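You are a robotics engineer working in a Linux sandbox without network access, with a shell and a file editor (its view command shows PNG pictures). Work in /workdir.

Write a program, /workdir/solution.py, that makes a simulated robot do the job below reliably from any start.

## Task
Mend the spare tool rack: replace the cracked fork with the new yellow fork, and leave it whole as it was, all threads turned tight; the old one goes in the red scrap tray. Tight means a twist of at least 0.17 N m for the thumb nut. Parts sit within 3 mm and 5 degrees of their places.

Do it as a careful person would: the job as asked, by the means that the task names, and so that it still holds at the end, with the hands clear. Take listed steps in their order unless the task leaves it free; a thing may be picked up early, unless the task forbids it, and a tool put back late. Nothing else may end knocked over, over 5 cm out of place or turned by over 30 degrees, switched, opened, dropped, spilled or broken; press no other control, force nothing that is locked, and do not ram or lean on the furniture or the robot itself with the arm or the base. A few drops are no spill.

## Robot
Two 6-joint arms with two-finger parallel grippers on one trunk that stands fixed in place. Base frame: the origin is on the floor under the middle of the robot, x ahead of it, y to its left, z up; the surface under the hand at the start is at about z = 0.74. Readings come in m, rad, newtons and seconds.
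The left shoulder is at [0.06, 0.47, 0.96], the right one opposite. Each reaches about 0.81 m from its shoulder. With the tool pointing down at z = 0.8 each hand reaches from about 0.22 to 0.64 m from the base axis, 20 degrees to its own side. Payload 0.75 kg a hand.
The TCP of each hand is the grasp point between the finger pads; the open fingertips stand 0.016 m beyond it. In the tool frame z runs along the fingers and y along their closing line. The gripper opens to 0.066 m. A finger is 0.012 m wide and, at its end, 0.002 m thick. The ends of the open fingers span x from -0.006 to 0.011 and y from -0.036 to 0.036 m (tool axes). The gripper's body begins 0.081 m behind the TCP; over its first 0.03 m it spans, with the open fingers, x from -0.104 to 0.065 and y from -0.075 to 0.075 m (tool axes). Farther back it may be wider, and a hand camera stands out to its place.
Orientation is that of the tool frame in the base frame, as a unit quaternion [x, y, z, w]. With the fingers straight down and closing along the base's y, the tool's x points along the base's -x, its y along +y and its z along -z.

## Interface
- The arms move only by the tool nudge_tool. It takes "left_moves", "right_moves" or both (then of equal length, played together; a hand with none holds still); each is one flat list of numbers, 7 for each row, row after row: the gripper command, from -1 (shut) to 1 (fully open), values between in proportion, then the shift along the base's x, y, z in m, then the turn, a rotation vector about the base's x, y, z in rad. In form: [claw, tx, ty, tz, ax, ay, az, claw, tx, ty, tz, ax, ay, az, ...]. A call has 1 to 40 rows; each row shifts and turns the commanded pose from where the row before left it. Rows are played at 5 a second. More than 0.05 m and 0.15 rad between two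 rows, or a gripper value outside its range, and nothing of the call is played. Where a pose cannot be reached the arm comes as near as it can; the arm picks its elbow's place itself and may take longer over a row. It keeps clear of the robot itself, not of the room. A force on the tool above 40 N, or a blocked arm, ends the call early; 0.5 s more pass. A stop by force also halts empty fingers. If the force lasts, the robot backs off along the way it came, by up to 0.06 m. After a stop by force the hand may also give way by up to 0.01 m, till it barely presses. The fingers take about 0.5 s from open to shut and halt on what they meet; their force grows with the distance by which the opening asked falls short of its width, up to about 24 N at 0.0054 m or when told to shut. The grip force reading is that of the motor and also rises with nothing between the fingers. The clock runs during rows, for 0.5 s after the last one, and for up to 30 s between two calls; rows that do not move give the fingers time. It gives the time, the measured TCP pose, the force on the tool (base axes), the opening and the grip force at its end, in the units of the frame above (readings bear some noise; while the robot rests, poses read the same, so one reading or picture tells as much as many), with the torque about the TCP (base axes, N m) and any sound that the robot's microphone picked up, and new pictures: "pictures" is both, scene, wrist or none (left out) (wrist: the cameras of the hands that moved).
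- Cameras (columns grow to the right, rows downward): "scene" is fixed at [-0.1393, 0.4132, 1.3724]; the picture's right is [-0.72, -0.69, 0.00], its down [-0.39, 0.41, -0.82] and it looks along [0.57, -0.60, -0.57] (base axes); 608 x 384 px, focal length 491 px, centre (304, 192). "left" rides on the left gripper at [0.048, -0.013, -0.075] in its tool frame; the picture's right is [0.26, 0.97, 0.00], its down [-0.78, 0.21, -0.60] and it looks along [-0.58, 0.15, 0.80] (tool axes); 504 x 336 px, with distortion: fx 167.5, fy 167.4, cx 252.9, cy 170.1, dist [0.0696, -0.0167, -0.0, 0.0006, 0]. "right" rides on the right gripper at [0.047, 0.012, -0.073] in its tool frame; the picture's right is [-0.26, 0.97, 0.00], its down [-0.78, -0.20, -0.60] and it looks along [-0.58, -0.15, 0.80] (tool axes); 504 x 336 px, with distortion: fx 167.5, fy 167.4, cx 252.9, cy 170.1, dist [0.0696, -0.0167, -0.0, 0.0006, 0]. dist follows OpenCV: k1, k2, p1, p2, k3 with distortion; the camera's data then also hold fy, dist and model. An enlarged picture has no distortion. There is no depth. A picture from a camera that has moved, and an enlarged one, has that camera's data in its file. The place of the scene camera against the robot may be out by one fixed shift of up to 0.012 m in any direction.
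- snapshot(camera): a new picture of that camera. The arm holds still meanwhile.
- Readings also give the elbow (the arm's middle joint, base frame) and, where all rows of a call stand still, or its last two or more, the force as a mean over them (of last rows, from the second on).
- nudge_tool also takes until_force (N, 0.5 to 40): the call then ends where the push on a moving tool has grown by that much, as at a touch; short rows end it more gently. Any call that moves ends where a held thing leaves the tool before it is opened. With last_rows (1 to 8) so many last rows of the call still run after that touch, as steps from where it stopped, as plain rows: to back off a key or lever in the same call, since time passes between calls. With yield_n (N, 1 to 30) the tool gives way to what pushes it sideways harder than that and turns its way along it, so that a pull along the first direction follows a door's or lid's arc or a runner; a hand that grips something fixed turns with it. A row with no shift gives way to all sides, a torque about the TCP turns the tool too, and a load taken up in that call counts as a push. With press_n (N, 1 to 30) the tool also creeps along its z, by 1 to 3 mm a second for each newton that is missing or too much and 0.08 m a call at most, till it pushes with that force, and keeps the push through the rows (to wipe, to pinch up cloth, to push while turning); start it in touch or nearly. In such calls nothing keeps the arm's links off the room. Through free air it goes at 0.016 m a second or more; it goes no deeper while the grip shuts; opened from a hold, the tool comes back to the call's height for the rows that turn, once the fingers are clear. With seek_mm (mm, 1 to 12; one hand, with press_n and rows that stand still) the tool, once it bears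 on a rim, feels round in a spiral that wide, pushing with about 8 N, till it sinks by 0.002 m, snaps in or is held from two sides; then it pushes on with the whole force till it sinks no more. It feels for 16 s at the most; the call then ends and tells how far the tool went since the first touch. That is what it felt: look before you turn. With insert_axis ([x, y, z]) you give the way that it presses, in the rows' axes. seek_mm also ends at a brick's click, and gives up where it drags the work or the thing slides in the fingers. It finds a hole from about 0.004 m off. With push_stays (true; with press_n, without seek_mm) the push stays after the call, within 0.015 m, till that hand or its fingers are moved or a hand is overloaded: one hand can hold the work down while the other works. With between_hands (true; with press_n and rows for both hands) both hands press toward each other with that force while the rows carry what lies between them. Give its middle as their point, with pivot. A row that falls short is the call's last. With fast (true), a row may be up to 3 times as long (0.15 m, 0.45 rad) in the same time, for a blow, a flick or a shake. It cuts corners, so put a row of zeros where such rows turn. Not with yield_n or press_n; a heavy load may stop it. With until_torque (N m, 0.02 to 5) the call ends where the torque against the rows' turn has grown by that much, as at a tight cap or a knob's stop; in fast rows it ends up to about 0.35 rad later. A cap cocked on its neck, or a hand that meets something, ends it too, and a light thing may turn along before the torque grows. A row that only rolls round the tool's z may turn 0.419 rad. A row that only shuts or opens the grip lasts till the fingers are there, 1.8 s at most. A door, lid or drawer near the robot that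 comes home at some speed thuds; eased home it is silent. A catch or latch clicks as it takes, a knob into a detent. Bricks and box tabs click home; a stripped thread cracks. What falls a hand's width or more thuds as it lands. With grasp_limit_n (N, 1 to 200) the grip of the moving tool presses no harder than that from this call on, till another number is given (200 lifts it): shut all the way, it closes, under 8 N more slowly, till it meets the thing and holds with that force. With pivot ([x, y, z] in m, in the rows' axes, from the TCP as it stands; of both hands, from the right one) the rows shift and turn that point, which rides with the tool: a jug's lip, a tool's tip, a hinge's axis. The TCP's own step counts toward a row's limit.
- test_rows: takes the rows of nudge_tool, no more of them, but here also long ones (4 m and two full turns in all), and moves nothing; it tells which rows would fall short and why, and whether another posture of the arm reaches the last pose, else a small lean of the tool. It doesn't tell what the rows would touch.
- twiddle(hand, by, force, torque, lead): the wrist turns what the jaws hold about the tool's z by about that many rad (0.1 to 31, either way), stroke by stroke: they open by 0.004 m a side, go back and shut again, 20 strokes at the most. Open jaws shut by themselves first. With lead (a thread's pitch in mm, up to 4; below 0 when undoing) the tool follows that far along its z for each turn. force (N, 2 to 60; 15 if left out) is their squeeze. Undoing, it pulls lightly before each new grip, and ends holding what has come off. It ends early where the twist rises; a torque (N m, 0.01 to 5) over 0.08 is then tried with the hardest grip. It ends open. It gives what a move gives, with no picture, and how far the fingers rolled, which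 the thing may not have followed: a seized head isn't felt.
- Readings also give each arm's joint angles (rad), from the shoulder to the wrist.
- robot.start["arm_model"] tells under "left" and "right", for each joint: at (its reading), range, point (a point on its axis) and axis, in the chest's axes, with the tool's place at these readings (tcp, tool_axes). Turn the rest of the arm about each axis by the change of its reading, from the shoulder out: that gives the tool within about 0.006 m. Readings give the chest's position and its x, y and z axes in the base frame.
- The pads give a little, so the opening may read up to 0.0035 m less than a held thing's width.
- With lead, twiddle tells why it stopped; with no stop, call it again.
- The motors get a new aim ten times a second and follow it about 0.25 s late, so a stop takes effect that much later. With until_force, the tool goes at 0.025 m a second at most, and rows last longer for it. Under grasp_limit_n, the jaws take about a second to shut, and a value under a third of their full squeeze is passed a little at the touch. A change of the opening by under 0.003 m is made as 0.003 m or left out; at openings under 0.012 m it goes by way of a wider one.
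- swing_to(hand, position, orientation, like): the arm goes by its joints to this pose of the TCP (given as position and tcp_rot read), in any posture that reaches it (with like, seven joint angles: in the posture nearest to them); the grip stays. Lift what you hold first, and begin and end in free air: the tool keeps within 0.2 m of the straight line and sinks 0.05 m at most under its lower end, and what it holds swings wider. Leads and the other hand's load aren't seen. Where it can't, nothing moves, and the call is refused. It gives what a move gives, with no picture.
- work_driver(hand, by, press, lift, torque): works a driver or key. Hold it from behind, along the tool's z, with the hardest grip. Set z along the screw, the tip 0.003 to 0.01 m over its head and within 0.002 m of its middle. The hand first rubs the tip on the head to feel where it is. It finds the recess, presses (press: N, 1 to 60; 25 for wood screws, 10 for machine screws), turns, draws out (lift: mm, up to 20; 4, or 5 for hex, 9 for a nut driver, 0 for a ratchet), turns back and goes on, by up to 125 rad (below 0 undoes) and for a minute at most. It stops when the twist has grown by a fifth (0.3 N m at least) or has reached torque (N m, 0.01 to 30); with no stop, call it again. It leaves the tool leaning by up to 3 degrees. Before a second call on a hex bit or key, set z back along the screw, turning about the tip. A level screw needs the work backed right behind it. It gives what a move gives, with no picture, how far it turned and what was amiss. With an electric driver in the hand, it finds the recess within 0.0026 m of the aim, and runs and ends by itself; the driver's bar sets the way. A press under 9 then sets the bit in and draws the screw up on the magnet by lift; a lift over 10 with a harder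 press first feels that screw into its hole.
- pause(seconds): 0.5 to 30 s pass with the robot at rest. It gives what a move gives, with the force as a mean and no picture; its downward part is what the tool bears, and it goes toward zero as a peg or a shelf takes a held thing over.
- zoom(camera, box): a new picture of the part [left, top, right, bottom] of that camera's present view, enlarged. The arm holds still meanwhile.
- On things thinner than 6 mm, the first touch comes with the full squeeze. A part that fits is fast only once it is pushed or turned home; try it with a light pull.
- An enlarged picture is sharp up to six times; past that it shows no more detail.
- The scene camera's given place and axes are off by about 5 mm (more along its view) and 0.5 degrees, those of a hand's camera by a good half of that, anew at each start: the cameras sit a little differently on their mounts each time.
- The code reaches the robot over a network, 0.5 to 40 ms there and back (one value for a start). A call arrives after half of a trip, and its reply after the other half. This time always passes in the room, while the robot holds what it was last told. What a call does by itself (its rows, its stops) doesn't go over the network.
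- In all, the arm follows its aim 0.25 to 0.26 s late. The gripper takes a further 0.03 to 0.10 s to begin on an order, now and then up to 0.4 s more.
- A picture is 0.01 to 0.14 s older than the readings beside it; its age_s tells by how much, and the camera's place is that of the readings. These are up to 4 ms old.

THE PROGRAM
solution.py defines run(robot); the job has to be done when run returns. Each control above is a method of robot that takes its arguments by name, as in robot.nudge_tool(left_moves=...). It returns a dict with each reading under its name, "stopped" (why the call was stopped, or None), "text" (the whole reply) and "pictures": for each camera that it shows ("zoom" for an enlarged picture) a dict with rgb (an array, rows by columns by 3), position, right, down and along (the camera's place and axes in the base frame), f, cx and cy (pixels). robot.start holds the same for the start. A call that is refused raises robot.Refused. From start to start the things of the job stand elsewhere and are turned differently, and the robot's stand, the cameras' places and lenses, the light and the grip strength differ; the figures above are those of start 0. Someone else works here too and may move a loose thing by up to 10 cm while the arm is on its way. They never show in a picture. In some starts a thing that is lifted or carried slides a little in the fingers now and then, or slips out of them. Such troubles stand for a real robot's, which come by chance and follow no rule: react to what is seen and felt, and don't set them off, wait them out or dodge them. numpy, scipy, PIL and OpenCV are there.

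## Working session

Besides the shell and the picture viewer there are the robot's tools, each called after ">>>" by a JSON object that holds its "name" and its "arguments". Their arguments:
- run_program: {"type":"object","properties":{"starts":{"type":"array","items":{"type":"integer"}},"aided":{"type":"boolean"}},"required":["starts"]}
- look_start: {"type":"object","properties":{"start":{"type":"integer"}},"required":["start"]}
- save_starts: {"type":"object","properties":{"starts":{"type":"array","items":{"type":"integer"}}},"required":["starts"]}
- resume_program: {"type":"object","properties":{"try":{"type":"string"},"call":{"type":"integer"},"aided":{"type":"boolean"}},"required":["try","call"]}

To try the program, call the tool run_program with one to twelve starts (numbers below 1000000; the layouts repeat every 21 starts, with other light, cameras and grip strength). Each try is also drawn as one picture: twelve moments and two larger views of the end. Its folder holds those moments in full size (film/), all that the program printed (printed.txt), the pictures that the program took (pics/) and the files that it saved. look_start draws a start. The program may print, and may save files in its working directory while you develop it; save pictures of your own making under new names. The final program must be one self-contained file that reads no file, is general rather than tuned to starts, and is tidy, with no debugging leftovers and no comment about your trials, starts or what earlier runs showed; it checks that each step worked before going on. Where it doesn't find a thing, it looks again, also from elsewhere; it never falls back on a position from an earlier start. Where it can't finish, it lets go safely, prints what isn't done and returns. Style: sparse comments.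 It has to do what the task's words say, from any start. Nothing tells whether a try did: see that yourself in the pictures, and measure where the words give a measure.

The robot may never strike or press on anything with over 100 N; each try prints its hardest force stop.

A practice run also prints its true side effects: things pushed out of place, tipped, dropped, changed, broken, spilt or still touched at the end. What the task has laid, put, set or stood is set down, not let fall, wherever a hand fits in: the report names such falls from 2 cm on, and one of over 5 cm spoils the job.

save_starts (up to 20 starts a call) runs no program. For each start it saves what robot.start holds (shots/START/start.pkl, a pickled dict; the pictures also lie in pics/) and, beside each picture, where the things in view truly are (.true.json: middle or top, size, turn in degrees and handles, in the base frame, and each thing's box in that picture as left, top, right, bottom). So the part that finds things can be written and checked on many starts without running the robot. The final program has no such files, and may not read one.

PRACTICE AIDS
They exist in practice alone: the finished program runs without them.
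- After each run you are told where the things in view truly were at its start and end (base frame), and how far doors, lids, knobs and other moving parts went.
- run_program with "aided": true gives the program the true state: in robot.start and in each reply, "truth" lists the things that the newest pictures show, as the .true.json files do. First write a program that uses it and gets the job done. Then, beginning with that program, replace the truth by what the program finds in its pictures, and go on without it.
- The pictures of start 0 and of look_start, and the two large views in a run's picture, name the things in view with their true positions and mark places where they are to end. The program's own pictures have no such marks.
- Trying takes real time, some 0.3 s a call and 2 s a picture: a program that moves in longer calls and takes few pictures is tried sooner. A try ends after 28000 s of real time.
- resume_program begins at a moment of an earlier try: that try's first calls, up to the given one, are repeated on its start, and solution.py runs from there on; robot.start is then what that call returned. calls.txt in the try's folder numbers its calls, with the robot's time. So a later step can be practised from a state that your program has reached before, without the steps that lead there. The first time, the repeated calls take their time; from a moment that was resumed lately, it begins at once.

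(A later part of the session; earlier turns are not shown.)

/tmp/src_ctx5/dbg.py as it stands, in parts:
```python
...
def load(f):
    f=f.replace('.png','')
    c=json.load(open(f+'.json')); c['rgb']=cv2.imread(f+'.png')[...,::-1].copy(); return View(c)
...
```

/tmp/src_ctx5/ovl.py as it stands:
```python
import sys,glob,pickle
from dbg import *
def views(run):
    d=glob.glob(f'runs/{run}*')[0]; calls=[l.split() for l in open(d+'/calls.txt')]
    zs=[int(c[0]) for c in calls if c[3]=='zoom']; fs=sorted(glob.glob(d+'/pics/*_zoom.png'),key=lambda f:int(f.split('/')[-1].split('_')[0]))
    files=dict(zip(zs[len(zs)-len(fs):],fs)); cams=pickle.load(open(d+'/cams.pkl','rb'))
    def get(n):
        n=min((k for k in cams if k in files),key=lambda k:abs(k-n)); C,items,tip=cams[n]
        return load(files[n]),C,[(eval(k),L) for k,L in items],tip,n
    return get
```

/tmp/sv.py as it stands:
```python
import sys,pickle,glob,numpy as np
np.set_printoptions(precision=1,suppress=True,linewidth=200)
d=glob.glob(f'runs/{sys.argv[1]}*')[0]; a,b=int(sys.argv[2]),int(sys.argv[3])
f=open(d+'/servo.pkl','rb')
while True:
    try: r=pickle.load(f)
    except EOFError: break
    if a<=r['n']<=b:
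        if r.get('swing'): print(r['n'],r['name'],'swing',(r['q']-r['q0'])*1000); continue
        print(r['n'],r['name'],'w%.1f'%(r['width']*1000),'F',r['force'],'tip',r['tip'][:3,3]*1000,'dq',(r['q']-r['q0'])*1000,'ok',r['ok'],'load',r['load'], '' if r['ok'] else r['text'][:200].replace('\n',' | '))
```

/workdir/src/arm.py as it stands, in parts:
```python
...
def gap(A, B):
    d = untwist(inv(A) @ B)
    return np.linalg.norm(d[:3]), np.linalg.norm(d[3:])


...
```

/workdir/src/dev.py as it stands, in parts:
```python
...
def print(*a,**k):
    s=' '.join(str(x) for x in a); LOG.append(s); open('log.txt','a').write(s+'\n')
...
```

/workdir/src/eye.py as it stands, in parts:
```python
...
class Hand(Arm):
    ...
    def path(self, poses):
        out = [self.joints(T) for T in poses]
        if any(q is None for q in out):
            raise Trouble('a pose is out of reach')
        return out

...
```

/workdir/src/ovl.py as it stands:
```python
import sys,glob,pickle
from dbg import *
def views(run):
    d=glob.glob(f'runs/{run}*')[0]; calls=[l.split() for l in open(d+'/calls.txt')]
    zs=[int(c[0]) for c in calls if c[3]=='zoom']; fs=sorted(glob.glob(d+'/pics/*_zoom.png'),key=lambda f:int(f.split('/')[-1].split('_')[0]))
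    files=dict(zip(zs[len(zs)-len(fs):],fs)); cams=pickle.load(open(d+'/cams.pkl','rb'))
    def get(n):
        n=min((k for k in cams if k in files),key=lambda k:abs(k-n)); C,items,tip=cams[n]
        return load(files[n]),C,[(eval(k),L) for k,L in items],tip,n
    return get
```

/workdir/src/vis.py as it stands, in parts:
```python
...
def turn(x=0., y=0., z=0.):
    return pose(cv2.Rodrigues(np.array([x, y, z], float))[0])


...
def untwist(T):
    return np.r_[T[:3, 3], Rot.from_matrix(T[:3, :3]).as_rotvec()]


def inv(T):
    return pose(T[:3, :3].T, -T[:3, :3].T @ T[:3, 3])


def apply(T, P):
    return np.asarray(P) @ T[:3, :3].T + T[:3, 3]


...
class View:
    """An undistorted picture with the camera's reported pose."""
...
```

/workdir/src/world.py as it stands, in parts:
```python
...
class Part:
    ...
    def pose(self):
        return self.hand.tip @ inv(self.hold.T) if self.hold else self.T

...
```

>>> {"name": "resume_program", "arguments": {"try": "045_start116", "call": 932, "aided": true}}

```text
start 116: the program ran to its end; ended at 2036 s after 28 calls; force stops 0; side effects: spare holder is still touched; picture: runs/047_start116/film.png
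truly, at the start (base frame, m): yellow fork middle [0.447, 0.111, 0.849], turned 90.0 degrees; clamp strip middle [0.465, 0.111, 0.858], turned -90.0 degrees; spare tool holder middle [0.408, 0.111, 0.849], turned -90.0 degrees; yellow fork middle [0.351, 0.247, 0.744], turned 155.0 degrees; clamp strip middle [0.465, 0.003, 0.858], turned -90.0 degrees; spare tool holder middle [0.408, 0.003, 0.849], turned -90.0 degrees; yellow fork middle [0.447, -0.106, 0.849], turned 90.0 degrees; clamp strip middle [0.465, -0.106, 0.858], turned -90.0 degrees; spare tool holder middle [0.408, -0.106, 0.849], turned -90.0 degrees; thumb nut middle [0.465, 0.134, 0.869], turned -90.0 degrees; thumb nut middle [0.465, 0.09, 0.869], turned -90.0 degrees; thumb nut middle [0.465, 0.025, 0.869], turned -90.0 degrees; thumb nut middle [0.465, -0.019, 0.869], turned -90.0 degrees; thumb nut middle [0.465, -0.083, 0.869], turned -90.0 degrees; thumb nut middle [0.465, -0.127, 0.869], turned -90.0 degrees; cracked fork middle [0.447, 0.003, 0.849], turned 90.0 degrees
truly, at the end (base frame, m): yellow fork middle [0.447, 0.111, 0.849], turned 90.0 degrees; clamp strip middle [0.465, 0.111, 0.858], turned -90.0 degrees; spare tool holder middle [0.408, 0.111, 0.849], turned -90.0 degrees; yellow fork middle [0.447, 0.004, 0.849], turned 89.0 degrees; clamp strip middle [0.465, 0.004, 0.858], turned -90.0 degrees; spare tool holder middle [0.298, -0.006, 0.853], turned -103.0 degrees; yellow fork middle [0.447, -0.106, 0.849], turned 90.0 degrees; clamp strip middle [0.465, -0.106, 0.858], turned -90.0 degrees; spare tool holder middle [0.408, -0.106, 0.849], turned -90.0 degrees; thumb nut middle [0.465, 0.134, 0.869], turned -90.0 degrees; thumb nut middle [0.465, 0.09, 0.869],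 turned -90.0 degrees; thumb nut middle [0.465, 0.025, 0.869], turned -64.0 degrees; thumb nut middle [0.465, -0.019, 0.869], turned -59.0 degrees; thumb nut middle [0.465, -0.083, 0.869], turned -90.0 degrees; thumb nut middle [0.465, -0.127, 0.869], turned -90.0 degrees; cracked fork middle [0.349, -0.275, 0.748], turned -90.0 degrees
DONE 0.0297 | cpu 10
```

```bash
cd /workdir && cat runs/047_start116/log.txt && python3 /tmp/sv.py 047_start116 930 975
```

```text
=== bring_holder_ call 934 t 1978
    look 941 0.61 [0.1 0.3 0.1] [ 0.1 -0.   0.1]
    measure 942 tool holder 0.60 [ 0.3  0.3 -3.5] [ 0.3  0.  -0.1]
    measure 947 tool holder 0.67 [-1.  -0.1 -0.1] [ 0.5  0.5 -0.4]
951  2028 true at   [-0.   0.4 -0.2] [ 0.5  0.5 -0.3] w49.7 | [-168.6   -8.5    8.3] [-0.4  0.  -1.4] | ['[-167.   -9.    7.] yaw 167 tilt 179']
953  2030 true gripped [ 0.1  0.  -0.2] [ 0.7  0.5 -0.4] w29.7 | [-168.8   -8.4    8.2] [-0.3  0.1 -1.3] | ['[-167.   -9.    7.] yaw 167 tilt 179']
959  2036 true handed [0.5 0.  0.3] [ 1.   0.5 -0.6] w29.7 | [-168.4   -8.4    9.6] [-0.4 -0.  -1.3] | ['[-167.   -9.    8.] yaw 167 tilt 179']
DONE 0.0297
933 left swing [ 0.9 -0.9  0.2 -1.3 -0.1  7.6]
934 right swing [ 0.1  1.1 -2.9 -1.6 -1.9  0.3]
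936 right w33.6 F [6.7 6.4 5.5] tip [-217.9 -362.6  224.5] dq [ -195.1 -1403.6  1255.4  -111.6   228.7   707.1] ok True load 0.0 
938 left w11.5 F [-6.3 11.8 -5.1] tip [-169.7   -8.8   79.1] dq [ 635.3  560.5 -702.6  -96.3 -196.3  665.7] ok True load 4.5 
939 right w33.6 F [ -1.7 -12.    1.9] tip [-213.2  -23.4   59.3] dq [  863.4   917.6   -33.6 -1318.2  -674.4  1436.7] ok True load 0.0 
940 right w49.7 F [-0.7 -0.9  0.1] tip [-213.3  -23.4   59.3] dq [ 0.3 -0.   0.   0.2  0.2  0. ] ok True load 0.0 
943 right w49.7 F [ -2.2 -10.5   3.7] tip [-184.   -13.3   37.8] dq [-73.8  80.2 -44.  -75.9 -55.2  40.7] ok True load 0.0 
944 right swing [-0.4 -0.4 -1.2  2.8 -1.4 -3.1]
945 right w49.7 F [1.4 1.8 4. ] tip [-183.9  -16.1   36.3] dq [ 2.4  2.4  6.3 -2.5 11.9  5.7] ok True load 0.0 
946 right w49.7 F [-1.  -1.1 -7.5] tip [-183.5  -14.    38.7] dq [-0.9 -1.8 -6.6  1.8 -2.3  1.1] ok True load 0.0 
948 right w49.7 F [ -3.6 -10.8   3. ] tip [-166.3   -5.6   24.3] dq [-43.5  54.6 -39.3 -41.4 -40.6  23.5] ok True load 0.0 
949 right w49.7 F [ 1.6  5.2 -1.6] tip [-164.9   -5.9   25.2] dq [-2.2 -0.3 -1.3 -1.3  2.2  6.1] ok True load 0.0 
950 right w49.7 F [-0.3  2.7 -1.5] tip [-165.4   -6.3   24.3] dq [ 0.3 -0.1  0.7  4.8 -1.8 -0.4] ok True load 0.0 
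951 right swing [-0.5 -0.1 -1.4  4.6 -1.1 -2.3]
953 right w29.7 F [-0.1  2.7 -0.8] tip [-165.1   -6.7   24.2] dq [-0.8 -1.   2.3 -3.1 -0.9  5.4] ok True load 0.0 
955 right w29.7 F [ 0.2  3.3 -3.7] tip [-165.    -6.8   24.4] dq [ 0.7  0.9  0.  -2.2  3.2  8.5] ok True load 4.5 
956 left w11.5 F [-3.4  4.6 -3.7] tip [-169.4  -11.7   77.9] dq [ 0.4  0.1 -2.  -3.6  2.5  4.5] ok True load 0.0 
957 left w22.4 F [ 3.5 -5.2  1.2] tip [-169.   -12.1   78.1] dq [-0.9  0.8 -0.9  3.2 -0.9 -2.8] ok True load 0.0 
958 left w30.4 F [ 0.  -0.2 -1.8] tip [-168.8  -11.8   78.1] dq [ 0.2 -0.6  0.2 -2.9  0.3  0.7] ok True load 0.0 
959 left w30.4 F [ 0.3 -1.6 -6. ] tip [-161.2   23.5  139. ] dq [ -60.9 -133.8   -6.5  -24.8  155.1   11.4] ok True load 0.0 
```

```bash
cd /workdir && cat runs/046*/log.txt | cut -c1-200; cat downs.py; python3 downs.py 045 | tail -60
```

```text
    measure 320 new fork 0.94 [ 1.3 -2.7  0.2] [-0.  -0.   0.7]
    measure 323 new fork 0.91 [-0.1 -0.2 -0.3] [-0.  -0.   0.1]
    measure 328 new fork 0.94 [-0.  -0.1 -0.6] [-0.  -0.  -0.1]
PROBE 0 338 [-2.4 -0.6 -8.2] [ 0.1 -0.2 -0.2] [ 0.1 -0.1 -5. ] [ 0.1  0.3 -0.1] -0.11215457536273912 [0.34, 0.68, 1.59, 0.07, 1.06, -2.85]
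    measure 339 new fork 0.95 [-1.8  0.4 -0.2] [-0.2 -0.4 -0.2]
    measure 345 new fork 0.94 [-1.3  0.7  0.1] [-0.  -0.  -0.1]
    measure 347 new fork 0.95 [-0.6 -0.3 -0.4] [-0.  -0.  -0.1]
PROBE 1 350 [-1.4  1.3 -8.6] [0.1 0.  0. ] [ 0.8  1.  -0.7] [-0.1  0.4 -0.2] 0.18540237792866218 [0.34, 0.69, 1.58, 0.07, 1.06, -2.85]
    measure 351 new fork 0.92 [0.6 0.2 0.1] [-0.  -0.  -0.1]
    measure 356 new fork 0.92 [0.3 0.2 0.5] [-0.  -0.  -0.1]
    measure 358 new fork 0.95 [-0.5 -0.3 -0.4] [-0.  -0.  -0.1]
PROBE -1 361 [-1.4 -1.  -8.9] [-0.1  0.  -0.1] [ 0.1 -0.9 -5.3] [-0.2  0.4 -0.1] -0.16604681208070465 [0.33, 0.68, 1.58, 0.07, 1.07, -2.86]
    measure 362 new fork 0.92 [ 0.5  0.  -0. ] [-0. -0. -0.]
    measure 367 new fork 0.90 [0.  0.1 0.2] [ 0.   0.  -0.2]
    measure 370 new fork 0.94 [ 0.2  0.  -0.2] [-0.  -0.   0.1]
PROBE 2 381 [-1.3  1.8 -9. ] [-0.   0.2 -0.2] [0.8 2.  0.4] [-0.   0.3 -0.3] 0.15255659107859468 [0.34, 0.7, 1.58, 0.07, 1.06, -2.85]
    measure 382 new fork 0.96 [0.  0.  0.2] [-0.2 -0.5  0. ]
    measure 386 new fork 0.92 [0.1 0.2 0.1] [ 0.   0.  -0.1]
    measure 390 new fork 0.95 [-0.1 -0.3 -0. ] [-0.  -0.   0.1]
PROBE -2 398 [-1.8 -2.1 -8. ] [0.1 0.1 0.2] [ 0.6 -1.3 -5.3] [-0.1  0.4  0.2] -0.06734281914627684 [0.33, 0.68, 1.58, 0.07, 1.07, -2.87]
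    measure 399 new fork 0.95 [-0.4  0.4  0.1] [0. 0. 0.]
    measure 404 new fork 0.94 [-0.6  0.8  0.2] [ 0.  -0.   0.1]
    measure 406 new fork 0.96 [-0.2  0.2 -0.1] [-0.  -0.1  0.1]
PROBE 0 416 [-2.7  0.6 -9.2] [ 0.  -0.1 -0.2] [-0.6  1.3 -5. ] [-0.1 -0.1 -0.3] -0.1374474959612278 [0.34, 0.69, 1.57, 0.08, 1.08, -2.85]
    measure 417 new fork 0.94 [-1.   0.4 -0.3] [ 0. -0. -0.]
DONE
import glob,re,sys
import numpy as np
for f in sorted(sum((glob.glob(f'runs/{r}*/log.txt') for r in sys.argv[1:]),[])):
    out=[]; step=''; last=None
    for l in open(f):
        if l.startswith('==='): step=l.split()[1]
        m=re.match(r' *\d+ +\d+ down +\[(.*?)\] \[(.*?)\] w([\d.]+) \| \[(.*?)\] \[(.*?)\]',l)
        if m and float(m.group(3))>60 and ('new' in step or 'crack' in step):
            d,a,P,R=[np.array(m.group(k).split(),float) for k in (1,2,4,5)]; y=np.radians(R[2])
            if step!=last: out.append('|'+step[:3]+step.split('_')[1][:3]); last=step
            out.append('%+.1f%s'%(d[1]*np.cos(y)-d[0]*np.sin(y),'x' if d[2]>3.5 else '*'))
    print(f.split('/')[1][-3:],' '.join(out)[:200])
116 |discra +0.8* |mounew -0.1*
117 |discra +0.4* |mounew +4.7x +0.8*
118 |discra +0.0* |mounew +1.4*
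119 |stanew +0.3x +0.7* |discra +1.0* |mounew -1.0*
120 |discra +0.8* |mounew +0.6x +0.5x +0.2x -0.1x +0.1x +1.2x +0.8x +0.6x +0.0x +0.2x +0.0* +0.5x +0.7x +0.3x +0.8x -0.4x -0.2x +0.1x -0.0x +0.2x +0.2x +0.0x +0.8x
121 |discra +0.5* |mounew +0.3*
122 |discra +0.2* |mounew +0.0*
123 |discra -1.0* |mounew +1.5*
124 |discra +0.4* |mounew +0.3x +0.3x +0.4x +0.6x -0.3x -0.1x -0.1x +0.6x +0.7x +0.3x +0.3x +0.5x +1.2x +0.3x +0.8x +0.9x +1.8x -0.4x
125 |discra -0.6* |mounew -0.1*
```

```bash
cd /workdir && sed -n 140,280p src/vis.py; cat src/find.py
```

```text
                Q = clip_near(Q, .008)
                if len(Q) < 3:
                    continue
            q = view.project(Q)
            x0, y0 = np.maximum(np.floor(q.min(0)).astype(int), 0)
            x1, y1 = np.minimum(np.ceil(q.max(0)).astype(int) + 1, (view.w, view.h))
            if x1 <= x0 or y1 <= y0:
                continue
            mask = np.zeros((y1 - y0, x1 - x0), np.uint8)
            cv2.fillPoly(mask, [np.round((q - (x0, y0)) * 16).astype(np.int32)], 1, shift=4)
            w = (N[j, 0] * xs[None, x0:x1] + N[j, 1] * ys[y0:y1, None] + N[j, 2]) / d[j]
            w = np.clip(w, 1 / Q[:, 2].max(), 1 / Q[:, 2].min())
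            win = (mask > 0) & (w > near[y0:y1, x0:x1])
            near[y0:y1, x0:x1][win] = w[win]
            index[y0:y1, x0:x1][win] = k
    return index, near


def clip_near(Q, z):
    out = []
    for a, b in zip(Q, np.roll(Q, -1, 0)):
        if a[2] >= z:
            out.append(a)
        if (a[2] >= z) != (b[2] >= z):
            out.append(a + (b - a) * (z - a[2]) / (b[2] - a[2]))
    return np.array(out)


def outline(view, items, count, spacing=4.):
    """Visible outline points of the first count items: place, tangent, expected contrast, trust."""
    index, near = render(view, items)
    looks = np.array([m.look for m, _ in items] + [UNKNOWN])
    hidden = cv2.dilate((looks[index] == FINGER).astype(np.uint8), np.ones((9, 9), np.uint8)) > 0
    rows = []
    for k, (mesh, T) in enumerate(items[:count]):
        if mesh.trust <= 0 or not (index == k).any():
            continue
        P = apply(T, mesh.verts)
        front = ((mesh.normals @ T[:3, :3].T) * apply(T, mesh.centres)).sum(1) < 0
        e = mesh.edges[front[mesh.edges[:, 2]] & ~front[mesh.edges[:, 3]]]
        e = e[np.minimum(P[e[:, 0], 2], P[e[:, 1], 2]) > .008]
        A, B = P[e[:, 0]], P[e[:, 1]]
        length = np.minimum(np.linalg.norm(view.project(A) - view.project(B), axis=1), 2000)
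        n = np.diff(np.r_[0, np.round(np.cumsum(length) / spacing)]).astype(int)
        if not n.sum():
            continue
        i = np.repeat(np.arange(len(e)), n)
        t = np.concatenate([(np.arange(m) + .5) / m for m in n if m])[:, None]
        X = 1 / ((1 - t) / A[i, 2:] + t / B[i, 2:]) * ((1 - t) * A[i] / A[i, 2:] + t * B[i] / B[i, 2:])
        D = (B - A)[i] / np.linalg.norm((B - A)[i], axis=1)[:, None]
        uv, normal = image_line(view, X, D)
        ok = view.inside(uv, 5)
        X, D, uv, normal = X[ok], D[ok], uv[ok], normal[ok]
        at = lambda image, s: image[tuple(np.round(uv + s * normal).astype(int).T[::-1])]
        ok = (at(index, -1.5) == k) & (at(index, 2.2) != k) & (at(near, 2.2) < 1 / (X[:, 2] * (1 - 5 / view.f)))
        ok &= looks[at(index, 2.2)] != mesh.look
        ok &= at(near, -1.5) < 1 / (X[:, 2] * (1 - 20 / view.f))
        if mesh.look != FINGER:
            ok &= ~at(hidden, 0)
        outer = LOOKS[looks[at(index, 2.2)]]
        contrast = LOOKS[mesh.look, :3] - outer[:, :3]
        contrast[:, 1] *= .7 * np.minimum(LOOKS[mesh.look, 3], outer[:, 3])
        if mesh.look in (FINGER, DARK):
            contrast[outer[:, 3] == 0] = (0, -.6, 0)
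        ok &= np.linalg.norm(contrast, axis=1) > .25
        rows.append(np.c_[X, D, contrast, np.full(len(X), mesh.trust)][ok])
    return np.concatenate(rows) if rows else np.zeros((0, 10))


def image_line(view, X, D):
    uv = view.project(X)
    t = view.project(X + 1e-4 * D) - uv
    t /= np.linalg.norm(t, axis=1)[:, None] + 1e-12
    return uv, np.c_[-t[:, 1], t[:, 0]]


def edge_scores(view, uv, normal, contrast, reach):
    s = np.arange(-reach - 1, reach + 2.)
    along = np.c_[normal[:, 1], -normal[:, 0]]
    pts = uv[:, None, None] + s[None, :, None, None] * normal[:, None, None] \
        + np.array([-1.5, 0, 1.5])[None, None, :, None] * along[:, None, None]
    grid = [pts[..., 1], pts[..., 0]]
    unit = contrast / np.linalg.norm(contrast, axis=1)[:, None]
    line = sum(w * unit[:, i:i + 1] * map_coordinates(im, grid, order=1, mode='nearest').mean(2)
               for i, (w, im) in enumerate(((1, view.yellow), (.7, view.bright), (1, view.red))))
    return s[1:-1], line[:, :-2] - line[:, 2:]


def find_edges(view, uv, normal, contrast, reach):
    s, score = edge_scores(view, uv, normal, contrast, reach)
    peak = (score[:, 1:-1] >= score[:, :-2]) & (score[:, 1:-1] >= score[:, 2:])
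    j = 1 + np.argmax(peak * np.minimum(score[:, 1:-1], .35) * np.exp(-.5 * (s[1:-1] / (.8 * reach)) ** 2), 1)
    a, b, c = (score[np.arange(len(j)), j + o] for o in (-1, 0, 1))
    ok = (b >= a) & (b >= c) & (b > .06)
    return s[j] + np.clip(.5 * (a - c) / np.minimum(a - 2 * b + c, -1e-6), -.5, .5), ok * np.clip(b / .2, 0, 1)


def fit(views, parts, T, spread, others=(), reaches=(12, 6, 3), pivot=None, guess=None):
    """Refine the pose T of a rigid group of (mesh, pose) parts, seen in (view, camera pose) pairs.

    spread is the prior's covariance about the pivot. Returns the pose, the share of the outline that lies
    on an edge, and the covariance that is left."""
    pivot = np.eye(4) if pivot is None else pivot
    prior, G = T @ pivot, (T if guess is None else guess) @ pivot
    W = np.linalg.inv(spread)
    H, share = W, 0.
    for reach in reaches:
        seen = []
        for view, C in views:
            items = [(m, inv(C) @ G @ inv(pivot) @ L) for m, L in parts] + [(m, inv(C) @ L) for m, L in others]
            o = outline(view, items, len(parts))
            back = inv(G) @ C
            if len(o):
                seen.append((view, C, apply(back, o[:, :3]), o[:, 3:6] @ back[:3, :3].T, o[:, 6:9], o[:, 9]))
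        if not seen:
            break
        for _ in range(2):
            found = []
            for view, C, X, D, contrast, trust in seen:
                A = inv(C) @ G
                uv, normal = image_line(view, apply(A, X), D @ A[:3, :3].T)
                s, w = find_edges(view, uv, normal, contrast, reach)
                found.append((uv + s[:, None] * normal, normal, w * trust))
            for width in (1., .6, .4, .4):
                H, g, hits, total = W.copy(), -W @ untwist(inv(prior) @ G), 0., 0.
                for (view, C, X, _, _, trust), (target, normal, w) in zip(seen, found):
                    A = inv(C) @ G
                    P = apply(A, X)
                    r = ((target - view.project(P)) * normal).sum(1)
                    dP = view.f / P[:, 2:] * np.c_[normal, -(normal * P[:, :2]).sum(1) / P[:, 2]] @ A[:3, :3]
                    J = np.c_[dP, np.cross(X, dP)]
                    weight = w / (1 + (r / (width * reach * .5)) ** 2) ** 2 / 2.5 ** 2
                    H += J.T @ (J * weight[:, None])
                    g += J.T @ (weight * r)
                    hits += (trust * (w > 0) * (abs(r) < np.maximum(1.5, .0006 * view.f / P[:, 2]))).sum()
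                    total += trust.sum()
                G = G @ twist(np.linalg.solve(H, g))
                share = hits / total
    return twist(untwist(G @ inv(pivot))), share, np.linalg.inv(H)
from model import *

CELL, UNSEEN = .0025, .3


def likeness(view, look, hidden):
    """How much each pixel looks like the material rather than like the table, from 0 to 1."""
    table = ~hidden & (view.yellow > .2) & (view.yellow < .7)
    lighter, redder = (image - (np.median(image[table]) if table.any() else 0)
                       for image in (view.bright, view.red - .6 * view.yellow))
    if look == RED:
        like = (redder - .12) / .12
    elif look == DARK:
        like = np.minimum((-lighter - .15) / .3, (.45 - view.yellow) / .15)
    else:
        like = np.minimum((view.yellow + .3 * np.clip(lighter, 0, 1) - .52) / .2, (1. - view.red) / .2)
    return np.where(hidden, UNSEEN, np.clip(like, 0, 1)).astype(np.float32)


def stencil(parts, yaw):
    """Kernel that weighs the parts, seen from above, against a band around them."""
    size = int(max(np.linalg.norm(apply(L, m.verts)[:, :2], axis=1).max() for m, L in parts) / CELL) + 12
    inner = np.zeros((2 * size + 1,) * 2, np.uint8)
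    for mesh, L in parts:
        P = apply(turn(z=yaw) @ L, mesh.verts)[:, :2] / CELL + size
        for face in mesh.faces:
            cv2.fillPoly(inner, [np.round(P[face] * 16).astype(np.int32)], 1, shift=4)
    band = cv2.dilate(inner, None, iterations=max(4, int(np.sqrt(inner.sum()) / 5) - 1)) - inner
    inner = cv2.erode(inner, np.ones((2, 2), np.uint8))
    return (inner / inner.sum() - band / band.sum()).astype(np.float32)


def candidates(view, C, parts, z, area, yaws, others=()):
    """Scores and poses, best first, at which level parts with their base at height z match the picture."""
    index, _ = render(view, [(m, inv(C) @ L) for m, L in others])
    hidden = cv2.dilate((index >= 0).astype(np.uint8), np.ones((7, 7), np.uint8)) > 0
    xs, ys = np.arange(*area[:2], CELL), np.arange(*area[2:], CELL)
    height = z + .6 * max(m.verts[:, 2].max() for m, _ in parts)
    P = apply(inv(C), np.stack([*np.meshgrid(xs, ys), np.full((len(ys), len(xs)), height)], -1))
    uv = np.clip(view.project(P), -10, 2000).astype(np.float32)
    plan = cv2.remap(likeness(view, parts[0][0].look, hidden), uv[..., 0], uv[..., 1], cv2.INTER_LINEAR,
                     borderValue=UNSEEN)
    scores = np.array([cv2.filter2D(plan, -1, stencil(parts, yaw), borderType=cv2.BORDER_CONSTANT) for yaw in yaws])
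    best, out = scores.max(0), []
    for _ in range(3):
        j, i = np.unravel_index(best.argmax(), best.shape)
        out.append((best[j, i], shift(xs[i], ys[j], z) @ turn(z=yaws[scores[:, j, i].argmax()])))
        best[max(j - 8, 0):j + 9, max(i - 8, 0):i + 9] = -1
    return out


def bore_contrast(view, T):
    """How dark the bore shows in the nearer end of a nut at T in the camera's frame."""
    a, end = np.linspace(0, 2 * np.pi, 16, endpoint=False), .014 * (T[:3, 2] @ T[:3, 3] < 0)
    rings = np.array([np.c_[r * np.cos(a), r * np.sin(a), np.full(16, end)] for r in (.001, .002, .004, .005)])
    light = map_coordinates(view.bright, view.project(apply(T, rings)).T[::-1], order=1, mode='nearest').mean(0)
    return light[2:].mean() - light[:2].mean()


def match_nut(view, C, T, lie, others):
    """How well a nut that lies in this way near T explains a close picture, and its pose."""
    fits = [fit([(view, C)], [(NUT_SHAPES[lie], shift())], shift(*step) @ T, spread_of(.005, .005, .003, .01, .01, .2),
                others, (12, 8, 4, 3), shift(z=.009)) for step in ((0, 0), (.003, 0), (-.003, 0), (0, .003), (0, -.003))]
    G, share, _ = max(fits, key=lambda found: found[1])
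    return share + .3 * bore_contrast(view, inv(C) @ G @ NUT_LIES[lie]), G


def redness(view, C, T):
    """The hue of the plate of a fork at T: the redder, the higher."""
    spots = np.array([(x, y, FORK_H) for x in (-.034, -.028, -.022, -.016) for y in (-.026, -.019, -.012, .012, .019, .026)])
    uv = view.project(apply(inv(C) @ T, spots))
    red, yellow = (map_coordinates(im, uv.T[::-1], order=1, mode='constant') for im in (view.red, view.yellow))
    seen = yellow > .45
    return np.median(red[seen] / yellow[seen]) if seen.sum() > 3 else np.nan
```

```bash
cd /workdir && cat ov.py; ls runs/046*/pics | head -30; python3 ov.py 046 1 2 340; ls runs/045_start124/pics | head -12
```

```text
import sys; sys.path.insert(0,'src')
from ovl import *
get=views(sys.argv[1]); ims=[]
for n in sys.argv[4:]:
    v,C,items,tip,n=get(int(n)); im=overlay(v,C,items,float(sys.argv[3])); cv2.putText(im,str(n),(4,14),0,.5,(255,255,0)); ims.append(im)
grid(ims,int(sys.argv[2]))
363_left.json
363_left.png
369_zoom.json
369_zoom.png
372_zoom.json
372_zoom.png
377_zoom.json
377_zoom.png
389_zoom.json
389_zoom.png
390_zoom.json
390_zoom.png
395_zoom.json
395_zoom.png
397_zoom.json
397_zoom.png
401_zoom.json
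401_zoom.png
406_zoom.json
406_zoom.png
408_zoom.json
408_zoom.png
412_zoom.json
412_zoom.png
417_zoom.json
417_zoom.png
420_zoom.json
420_zoom.png
433_zoom.json
433_zoom.png
000_left.json
000_left.png
000_right.json
000_right.png
000_scene.json
000_scene.png
004_zoom.json
004_zoom.png
005_zoom.json
005_zoom.png
009_zoom.json
009_zoom.png
```

View /workdir/pics/a.png

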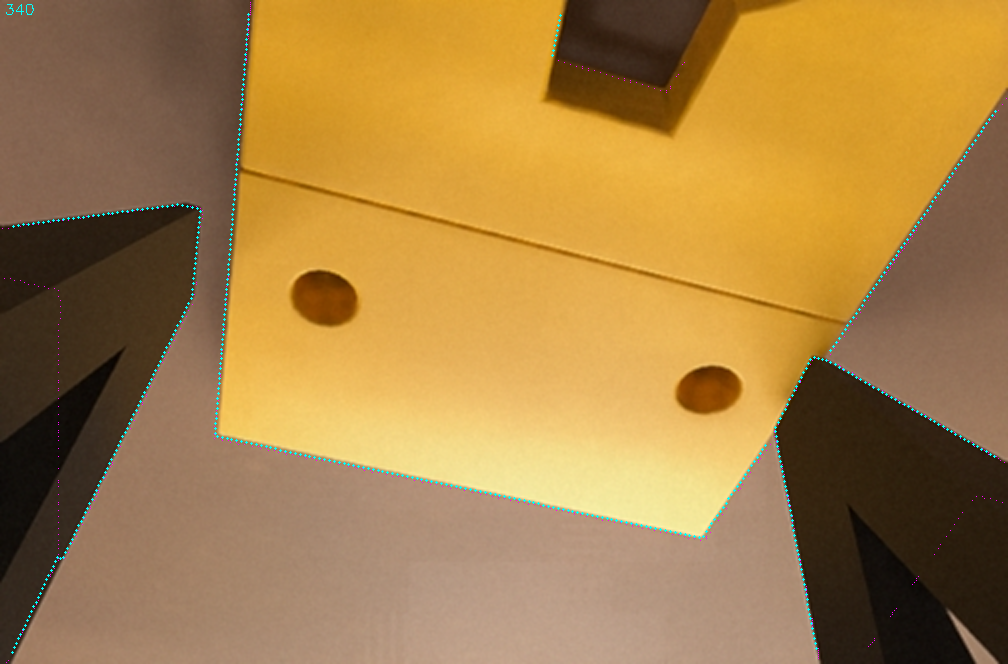

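```bash
cd /workdir && cat src/ovl.py; python3 - <<'E'
import sys,glob,pickle; sys.path.insert(0,'src')
from job import *
np.set_printoptions(precision=1,suppress=True,linewidth=170)
c=pickle.load(open(glob.glob('runs/046*')[0]+'/cams.pkl','rb'))
print(sorted(c))
for n in (339,340,351,362):
    C,items,tip=c[n]
    F=[L for m,L in items if m=='FORK'][-1]
    print(n,untwist(inv(F)@tip)[:3]*1000,np.degrees(untwist(inv(F)@tip@turn(y=np.pi))[3:]), 'cam',(inv(F)@C)[:3,3]*1000)
    for m,L in items:
        if m.startswith('FINGERS') and m.endswith('[0]'): print(m,(apply(inv(F)@L,eval(m).verts[4:])*1000).tolist().__repr__()[:0],apply(inv(F)@L,eval(m).verts[4:]).ravel()*1000)
E
```

```text
import sys,glob,pickle
from dbg import *
def views(run):
    d=glob.glob(f'runs/{run}*')[0]; calls=[l.split() for l in open(d+'/calls.txt')]
    zs=[int(c[0]) for c in calls if c[3]=='zoom']; fs=sorted(glob.glob(d+'/pics/*_zoom.png'),key=lambda f:int(f.split('/')[-1].split('_')[0]))
    files=dict(zip(zs[len(zs)-len(fs):],fs)); cams=pickle.load(open(d+'/cams.pkl','rb'))
    def get(n):
        n=min((k for k in cams if k in files),key=lambda k:abs(k-n)); C,items,tip=cams[n]
        return load(files[n]),C,[(eval(k),L) for k,L in items],tip,n
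    return get
[320, 323, 328, 339, 340, 345, 347, 351, 356, 358, 362, 367, 370, 382, 386, 390, 399, 404, 406, 417]
339 [-2.7 -2.2  9.7] [  0.1 -11.5   0.3] cam [-69.1 -17.5  92.2]
FINGERS[-1][0]  [  2.4 -37.1  10.7  -7.2 -37.1   8.7  -7.2 -35.2   8.7   2.4 -35.1  10.7]
FINGERS[1][0]  [ 2.1 30.7 10.9 -7.5 30.6  8.8 -7.5 32.6  8.8  2.1 32.6 10.9]
340 [-2.9 -2.3  9.7] [  0.1 -11.5   0.3] cam [-69.2 -17.5  92.2]
FINGERS[-1][0]  [  2.3 -37.1  10.7  -7.3 -37.1   8.7  -7.3 -35.2   8.7   2.3 -35.1  10.7]
FINGERS[1][0]  [ 2.  30.7 10.8 -7.6 30.6  8.8 -7.6 32.6  8.8  2.  32.6 10.8]
351 [-4.8 -0.7  5.1] [  0.1 -11.8   0.4] cam [-71.5 -15.9  87.3]
FINGERS[-1][0]  [  0.4 -35.6   6.2  -9.2 -35.6   4.1  -9.2 -33.7   4.1   0.4 -33.6   6.2]
FINGERS[1][0]  [-0.  32.4  6.3 -9.6 32.3  4.2 -9.6 34.3  4.2 -0.  34.3  6.3]
362 [-5.1 -2.6  9.7] [  0.2 -11.7   0.2] cam [-71.7 -17.8  91.9]
FINGERS[-1][0]  [  0.  -37.4  10.8  -9.6 -37.5   8.7  -9.6 -35.5   8.7   0.  -35.5  10.8]
FINGERS[1][0]  [-0.3 30.3 10.9 -9.8 30.3  8.8 -9.8 32.2  8.8 -0.3 32.3 10.9]
```

```bash
cd /workdir && cat > /tmp/cmp.py <<'E'
import sys,glob,pickle; sys.path.insert(0,'src')
from job import *
np.set_printoptions(precision=2,suppress=True,linewidth=170)
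for d in sorted(sum((glob.glob(f'runs/{r}*') for r in sys.argv[1:]),[])):
    c=pickle.load(open(d+'/cams.pkl','rb')); f=open(d+'/servo.pkl','rb'); S={}
    while True:
        try: r=pickle.load(f)
        except EOFError: break
        if 'tip' in r: S[r['n']]=r
    out={'left':[],'right':[]}
    for n,(C,items,tip) in c.items():
        if n-1 in S and gap(S[n-1]['tip'],tip)[0]<.005 and any(m in('FORK','NUT_SHAPES[0]','STRIP') for m,_ in items): out[S[n-1]['name']].append(untwist(inv(S[n-1]['tip'])@tip)*1000)
    ck=sorted(glob.glob(d+'/ck_*.pkl')); st=pickle.load(open(ck[0],'rb'))[1] if ck else None
    for k,(name,v) in enumerate(out.items()):
        if v: print(d[5:],name,len(v),np.median(v,0),'cam',st and st[1+k]['camera'][:3,3]*1000)
E
python3 /tmp/cmp.py 046 045
```

```text
045_start116 left 12 [-0.27  0.5   0.24  1.13 -0.68 -0.87] cam [ 47.6  -13.   -75.02]
045_start116 right 64 [-0.12 -0.06  0.09 -0.6  -1.72  1.04] cam [ 48.35  12.55 -75.14]
045_start117 left 12 [-0.36 -0.33  0.01  1.21 -0.26  0.02] cam [ 49.3  -13.25 -75.09]
045_start117 right 81 [-0.03 -0.29  0.17 -0.84  0.07 -1.32] cam [ 48.05  13.44 -75.06]
045_start118 left 12 [-0.05  0.07  0.26  0.44 -1.79  0.44] cam [ 48.03 -12.29 -75.11]
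045_start118 right 79 [ 0.04 -0.03  0.19 -1.25 -0.59 -0.87] cam [ 47.92  12.69 -75.02]
045_start119 left 90 [-0.28  0.35 -0.15 -0.07  0.07 -0.17] cam [ 48.62 -13.65 -74.89]
045_start119 right 16 [-0.1  -0.66 -0.2   0.32  1.62 -1.06] cam [ 48.47  13.4  -74.68]
045_start120 left 89 [ 0.06  1.89 -0.08  0.21 -0.22  0.38] cam [ 48.5  -14.   -75.02]
045_start120 right 9 [-0.16 -0.13  0.17  1.08  0.08 -0.16] cam [ 48.32  12.89 -75.17]
045_start121 left 72 [ 0.46  0.35 -0.04 -1.85 -0.61  0.36] cam [ 47.27 -13.94 -75.01]
045_start121 right 6 [ 0.08  0.74 -0.11 -1.02  0.75 -0.23] cam [ 48.52  12.45 -74.79]
045_start122 left 15 [0.14 0.18 0.34 0.55 0.78 0.17] cam [ 47.18 -12.29 -75.18]
045_start122 right 53 [-0.12  0.15  0.29  2.78  0.83 -0.09] cam [ 48.28  12.04 -75.24]
045_start123 left 8 [-0.15  0.01  0.41  0.31 -0.85 -0.98] cam [ 47.67 -13.32 -75.09]
045_start123 right 79 [-0.16  0.13  0.05 -1.38  1.41  0.05] cam [ 48.6   12.8  -75.02]
045_start124 left 76 [-1.4  -1.46  0.12  0.26 -1.14 -0.14] cam [ 49.  -11.9 -75.2]
045_start124 right 7 [-0.24 -0.4   0.1  -1.7  -0.55  1.4 ] cam [ 47.75  12.85 -74.95]
045_start125 left 87 [-0.25  0.17  0.19  0.71 -0.2  -0.97] cam [ 47.45 -13.05 -74.95]
045_start125 right 15 [-0.07  0.32 -0.18 -0.52 -0.16 -0.95] cam [ 48.42  12.3  -74.91]
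046_start124 left 19 [-1.62 -1.76  0.25 -0.08 -1.97 -0.49] cam None
```

```bash
cd /workdir && python3 - <<'E'
import sys,glob,pickle; sys.path.insert(0,'src')
from job import *
np.set_printoptions(precision=2,suppress=True,linewidth=170)
for s in range(0,21,2):
    st=pickle.load(open(f'shots/{s}/start.pkl','rb')); o=[]
    for name in('left','right'):
        read=pose(Rot.from_quat(st[name+'_tcp_rot']).as_matrix(),st[name+'_position'])
        c=inv(read)@View(st['pictures'][name]).T
        o.append('%s %s'%(c[:3,3]*1000,untwist(c)[3:]*1000))
    print(s,*o)
print(st['left_tcp_rot'],st['left_position'],{k:v for k,v in st['pictures']['left'].items() if k!='rgb'})
d=glob.glob('runs/045_start124')[0]
c=pickle.load(open(d+'/cams.pkl','rb')); f=open(d+'/servo.pkl','rb'); S={}
while True:
    try: r=pickle.load(f)
    except EOFError: break
    if 'tip' in r: S[r['n']]=r
k=0
for n,(C,items,tip) in c.items():
    if n-1 in S and gap(S[n-1]['tip'],tip)[0]<.005 and S[n-1]['name']=='left':
        k+=1
        if k%3==0: print(n,untwist(inv(S[n-1]['tip'])@tip)*1000,(tip-S[n-1]['tip'])[:3,3]*1000,S[n-1]['q'][5])
E
```

```text
0 [ 46.98 -12.39 -75.23] [-540.79 -418.09 1263.87] [ 47.16  11.9  -73.52] [-446.83 -583.87 1759.32]
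2 [ 47.65 -12.8  -74.82] [-543.38 -419.5  1263.73] [ 48.82  12.65 -74.84] [-447.85 -582.56 1757.84]
4 [ 49.12 -12.9  -75.17] [-541.37 -417.46 1264.91] [ 48.12  13.29 -75.12] [-446.32 -582.35 1758.67]
6 [ 48.95 -13.45 -75.05] [-543.48 -417.44 1265.7 ] [ 48.23  13.19 -75.13] [-446.02 -582.65 1759.67]
8 [ 48.78 -12.09 -75.06] [-545.84 -418.15 1262.44] [ 47.78  12.49 -75.07] [-449.2  -580.82 1758.49]
10 [ 48.25 -13.6  -75.22] [-543.53 -418.73 1264.79] [ 48.32  12.94 -75.14] [-446.26 -581.88 1758.6 ]
12 [ 49.   -12.15 -75.08] [-542.69 -417.09 1264.36] [ 47.77  13.1  -74.92] [-448.12 -582.5  1759.43]
14 [ 47.67 -13.5  -74.73] [-543.5  -420.61 1264.34] [ 48.35  12.7  -74.97] [-445.87 -582.41 1759.46]
16 [ 49.28 -13.05 -75.29] [-542.53 -418.42 1264.47] [ 48.07  13.05 -74.84] [-447.54 -581.36 1760.73]
18 [ 49.11 -13.33 -75.46] [-546.13 -418.93 1263.93] [ 48.17  13.3  -74.93] [-449.54 -583.34 1761.24]
20 [ 50.77 -12.81 -74.  ] [-545.35 -416.76 1264.07] [ 47.87  13.2  -74.88] [-451.7  -582.06 1759.69]
[0.001, 1.0, 0.004, -0.004] [0.4086, 0.2448, 1.0114] {'position': array([0.36, 0.23, 1.09]), 'right': array([-0.25,  0.97,  0.01]), 'down': array([0.78, 0.2 , 0.59]), 'along': array([ 0.57,  0.16, -0.81]), 'f': 167.5, 'cx': 252.9, 'cy': 170.1, 'fy': 167.4, 'dist': array([ 0.07, -0.02, -0.  ,  0.  ,  0.  ]), 'model': 'radial', 'age_s': 0.055}
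11 [-1.02 -0.37 -0.28  1.58  3.03 -0.45] [0.91 0.12 0.65] 0.9257968804554509
35 [-0.11  0.08  0.21  0.92 -0.74 -0.37] [ 0.11  0.08 -0.21] 1.0537598490075144
50 [-0.08  0.12  0.36 -0.63  0.67 -0.34] [ 0.08  0.12 -0.36] 0.8944965664579243
60 [-0.78 -0.43 -0.78  0.05 -1.03 -1.83] [-0.43 -0.27  1.07] 2.2949911569451062
99 [-0.07 -0.44 -0.4   1.23  0.27 -0.78] [-0.24 -0.37  0.4 ] 0.09154224754751482
159 [-1.18  0.08  0.23  0.25 -0.33 -0.25] [ 0.7   0.98 -0.1 ] 2.0166192954530358
214 [-0.8   0.01  0.12 -0.57  1.49  0.37] [0.76 0.28 0.07] 1.257489594900432
234 [-0.4  -0.49 -0.21  0.63  0.17 -1.26] [ 0.35 -0.49  0.29] 0.8931163174032357
258 [-0.28 -0.31 -0.04  0.89  0.31 -0.44] [ 0.27 -0.31  0.1 ] 0.8842979821117267
278 [-0.13 -0.13  0.19 -1.02  1.36 -0.07] [ 0.17 -0.13 -0.16] 0.9021932750250815
303 [-1.77 -1.82  0.48 -1.2  -1.57  0.1 ] [-1.83  1.82 -0.07] -2.100927145814924
322 [-1.87 -1.93  0.37  0.19 -2.19  0.3 ] [-1.9   1.94  0.  ] -2.8509225294966027
340 [-1.57 -1.84 -0.01  0.19 -0.91  0.04] [-1.54  1.83  0.35] -2.843868901581951
366 [-1.81 -1.95  0.48  0.13 -1.6   1.14] [-1.87  1.95 -0.08] -2.853394133723511
384 [-1.87 -1.94  0.26 -0.46 -3.43  0.78] [-1.88  1.94  0.14] -2.8532602404502434
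412 [ 0.43 -1.23 -0.33  2.15  1.44 -1.24] [-0.54 -0.68  1.03] -1.527978495791938
423 [-1.61 -1.8   0.16  0.52 -2.2   1.35] [-1.59  1.81  0.21] -2.85316236510371
439 [-1.6  -1.79  0.03  0.9  -2.92 -1.32] [-1.56  1.79  0.32] -2.8485732902292873
466 [-1.81 -1.7   0.01  0.81 -2.57  0.47] [-1.77  1.7   0.39] -2.844636159944856
484 [-1.6  -1.92  0.13  0.31 -1.46 -0.68] [-1.59  1.92  0.22] -2.846078457839506
508 [-0.21 -0.12 -0.1   1.59 -0.45  0.54] [ 0.01 -0.26  0.02] 0.7550396191347778
519 [-1.47 -1.98  0.26 -0.02 -1.35  0.14] [-1.49  1.97  0.06] -2.840798189305623
547 [-1.63 -1.65  0.54  0.88 -1.02 -1.12] [-1.71  1.65 -0.16] -2.840900614613548
568 [-1.95 -1.56  0.28 -0.6  -1.92  0.51] [-1.97  1.55  0.16] -2.83388433563587
595 [-1.4  -1.97 -0.03  0.55 -3.12 -1.14] [-1.37  1.96  0.32] -2.836919503587157
```

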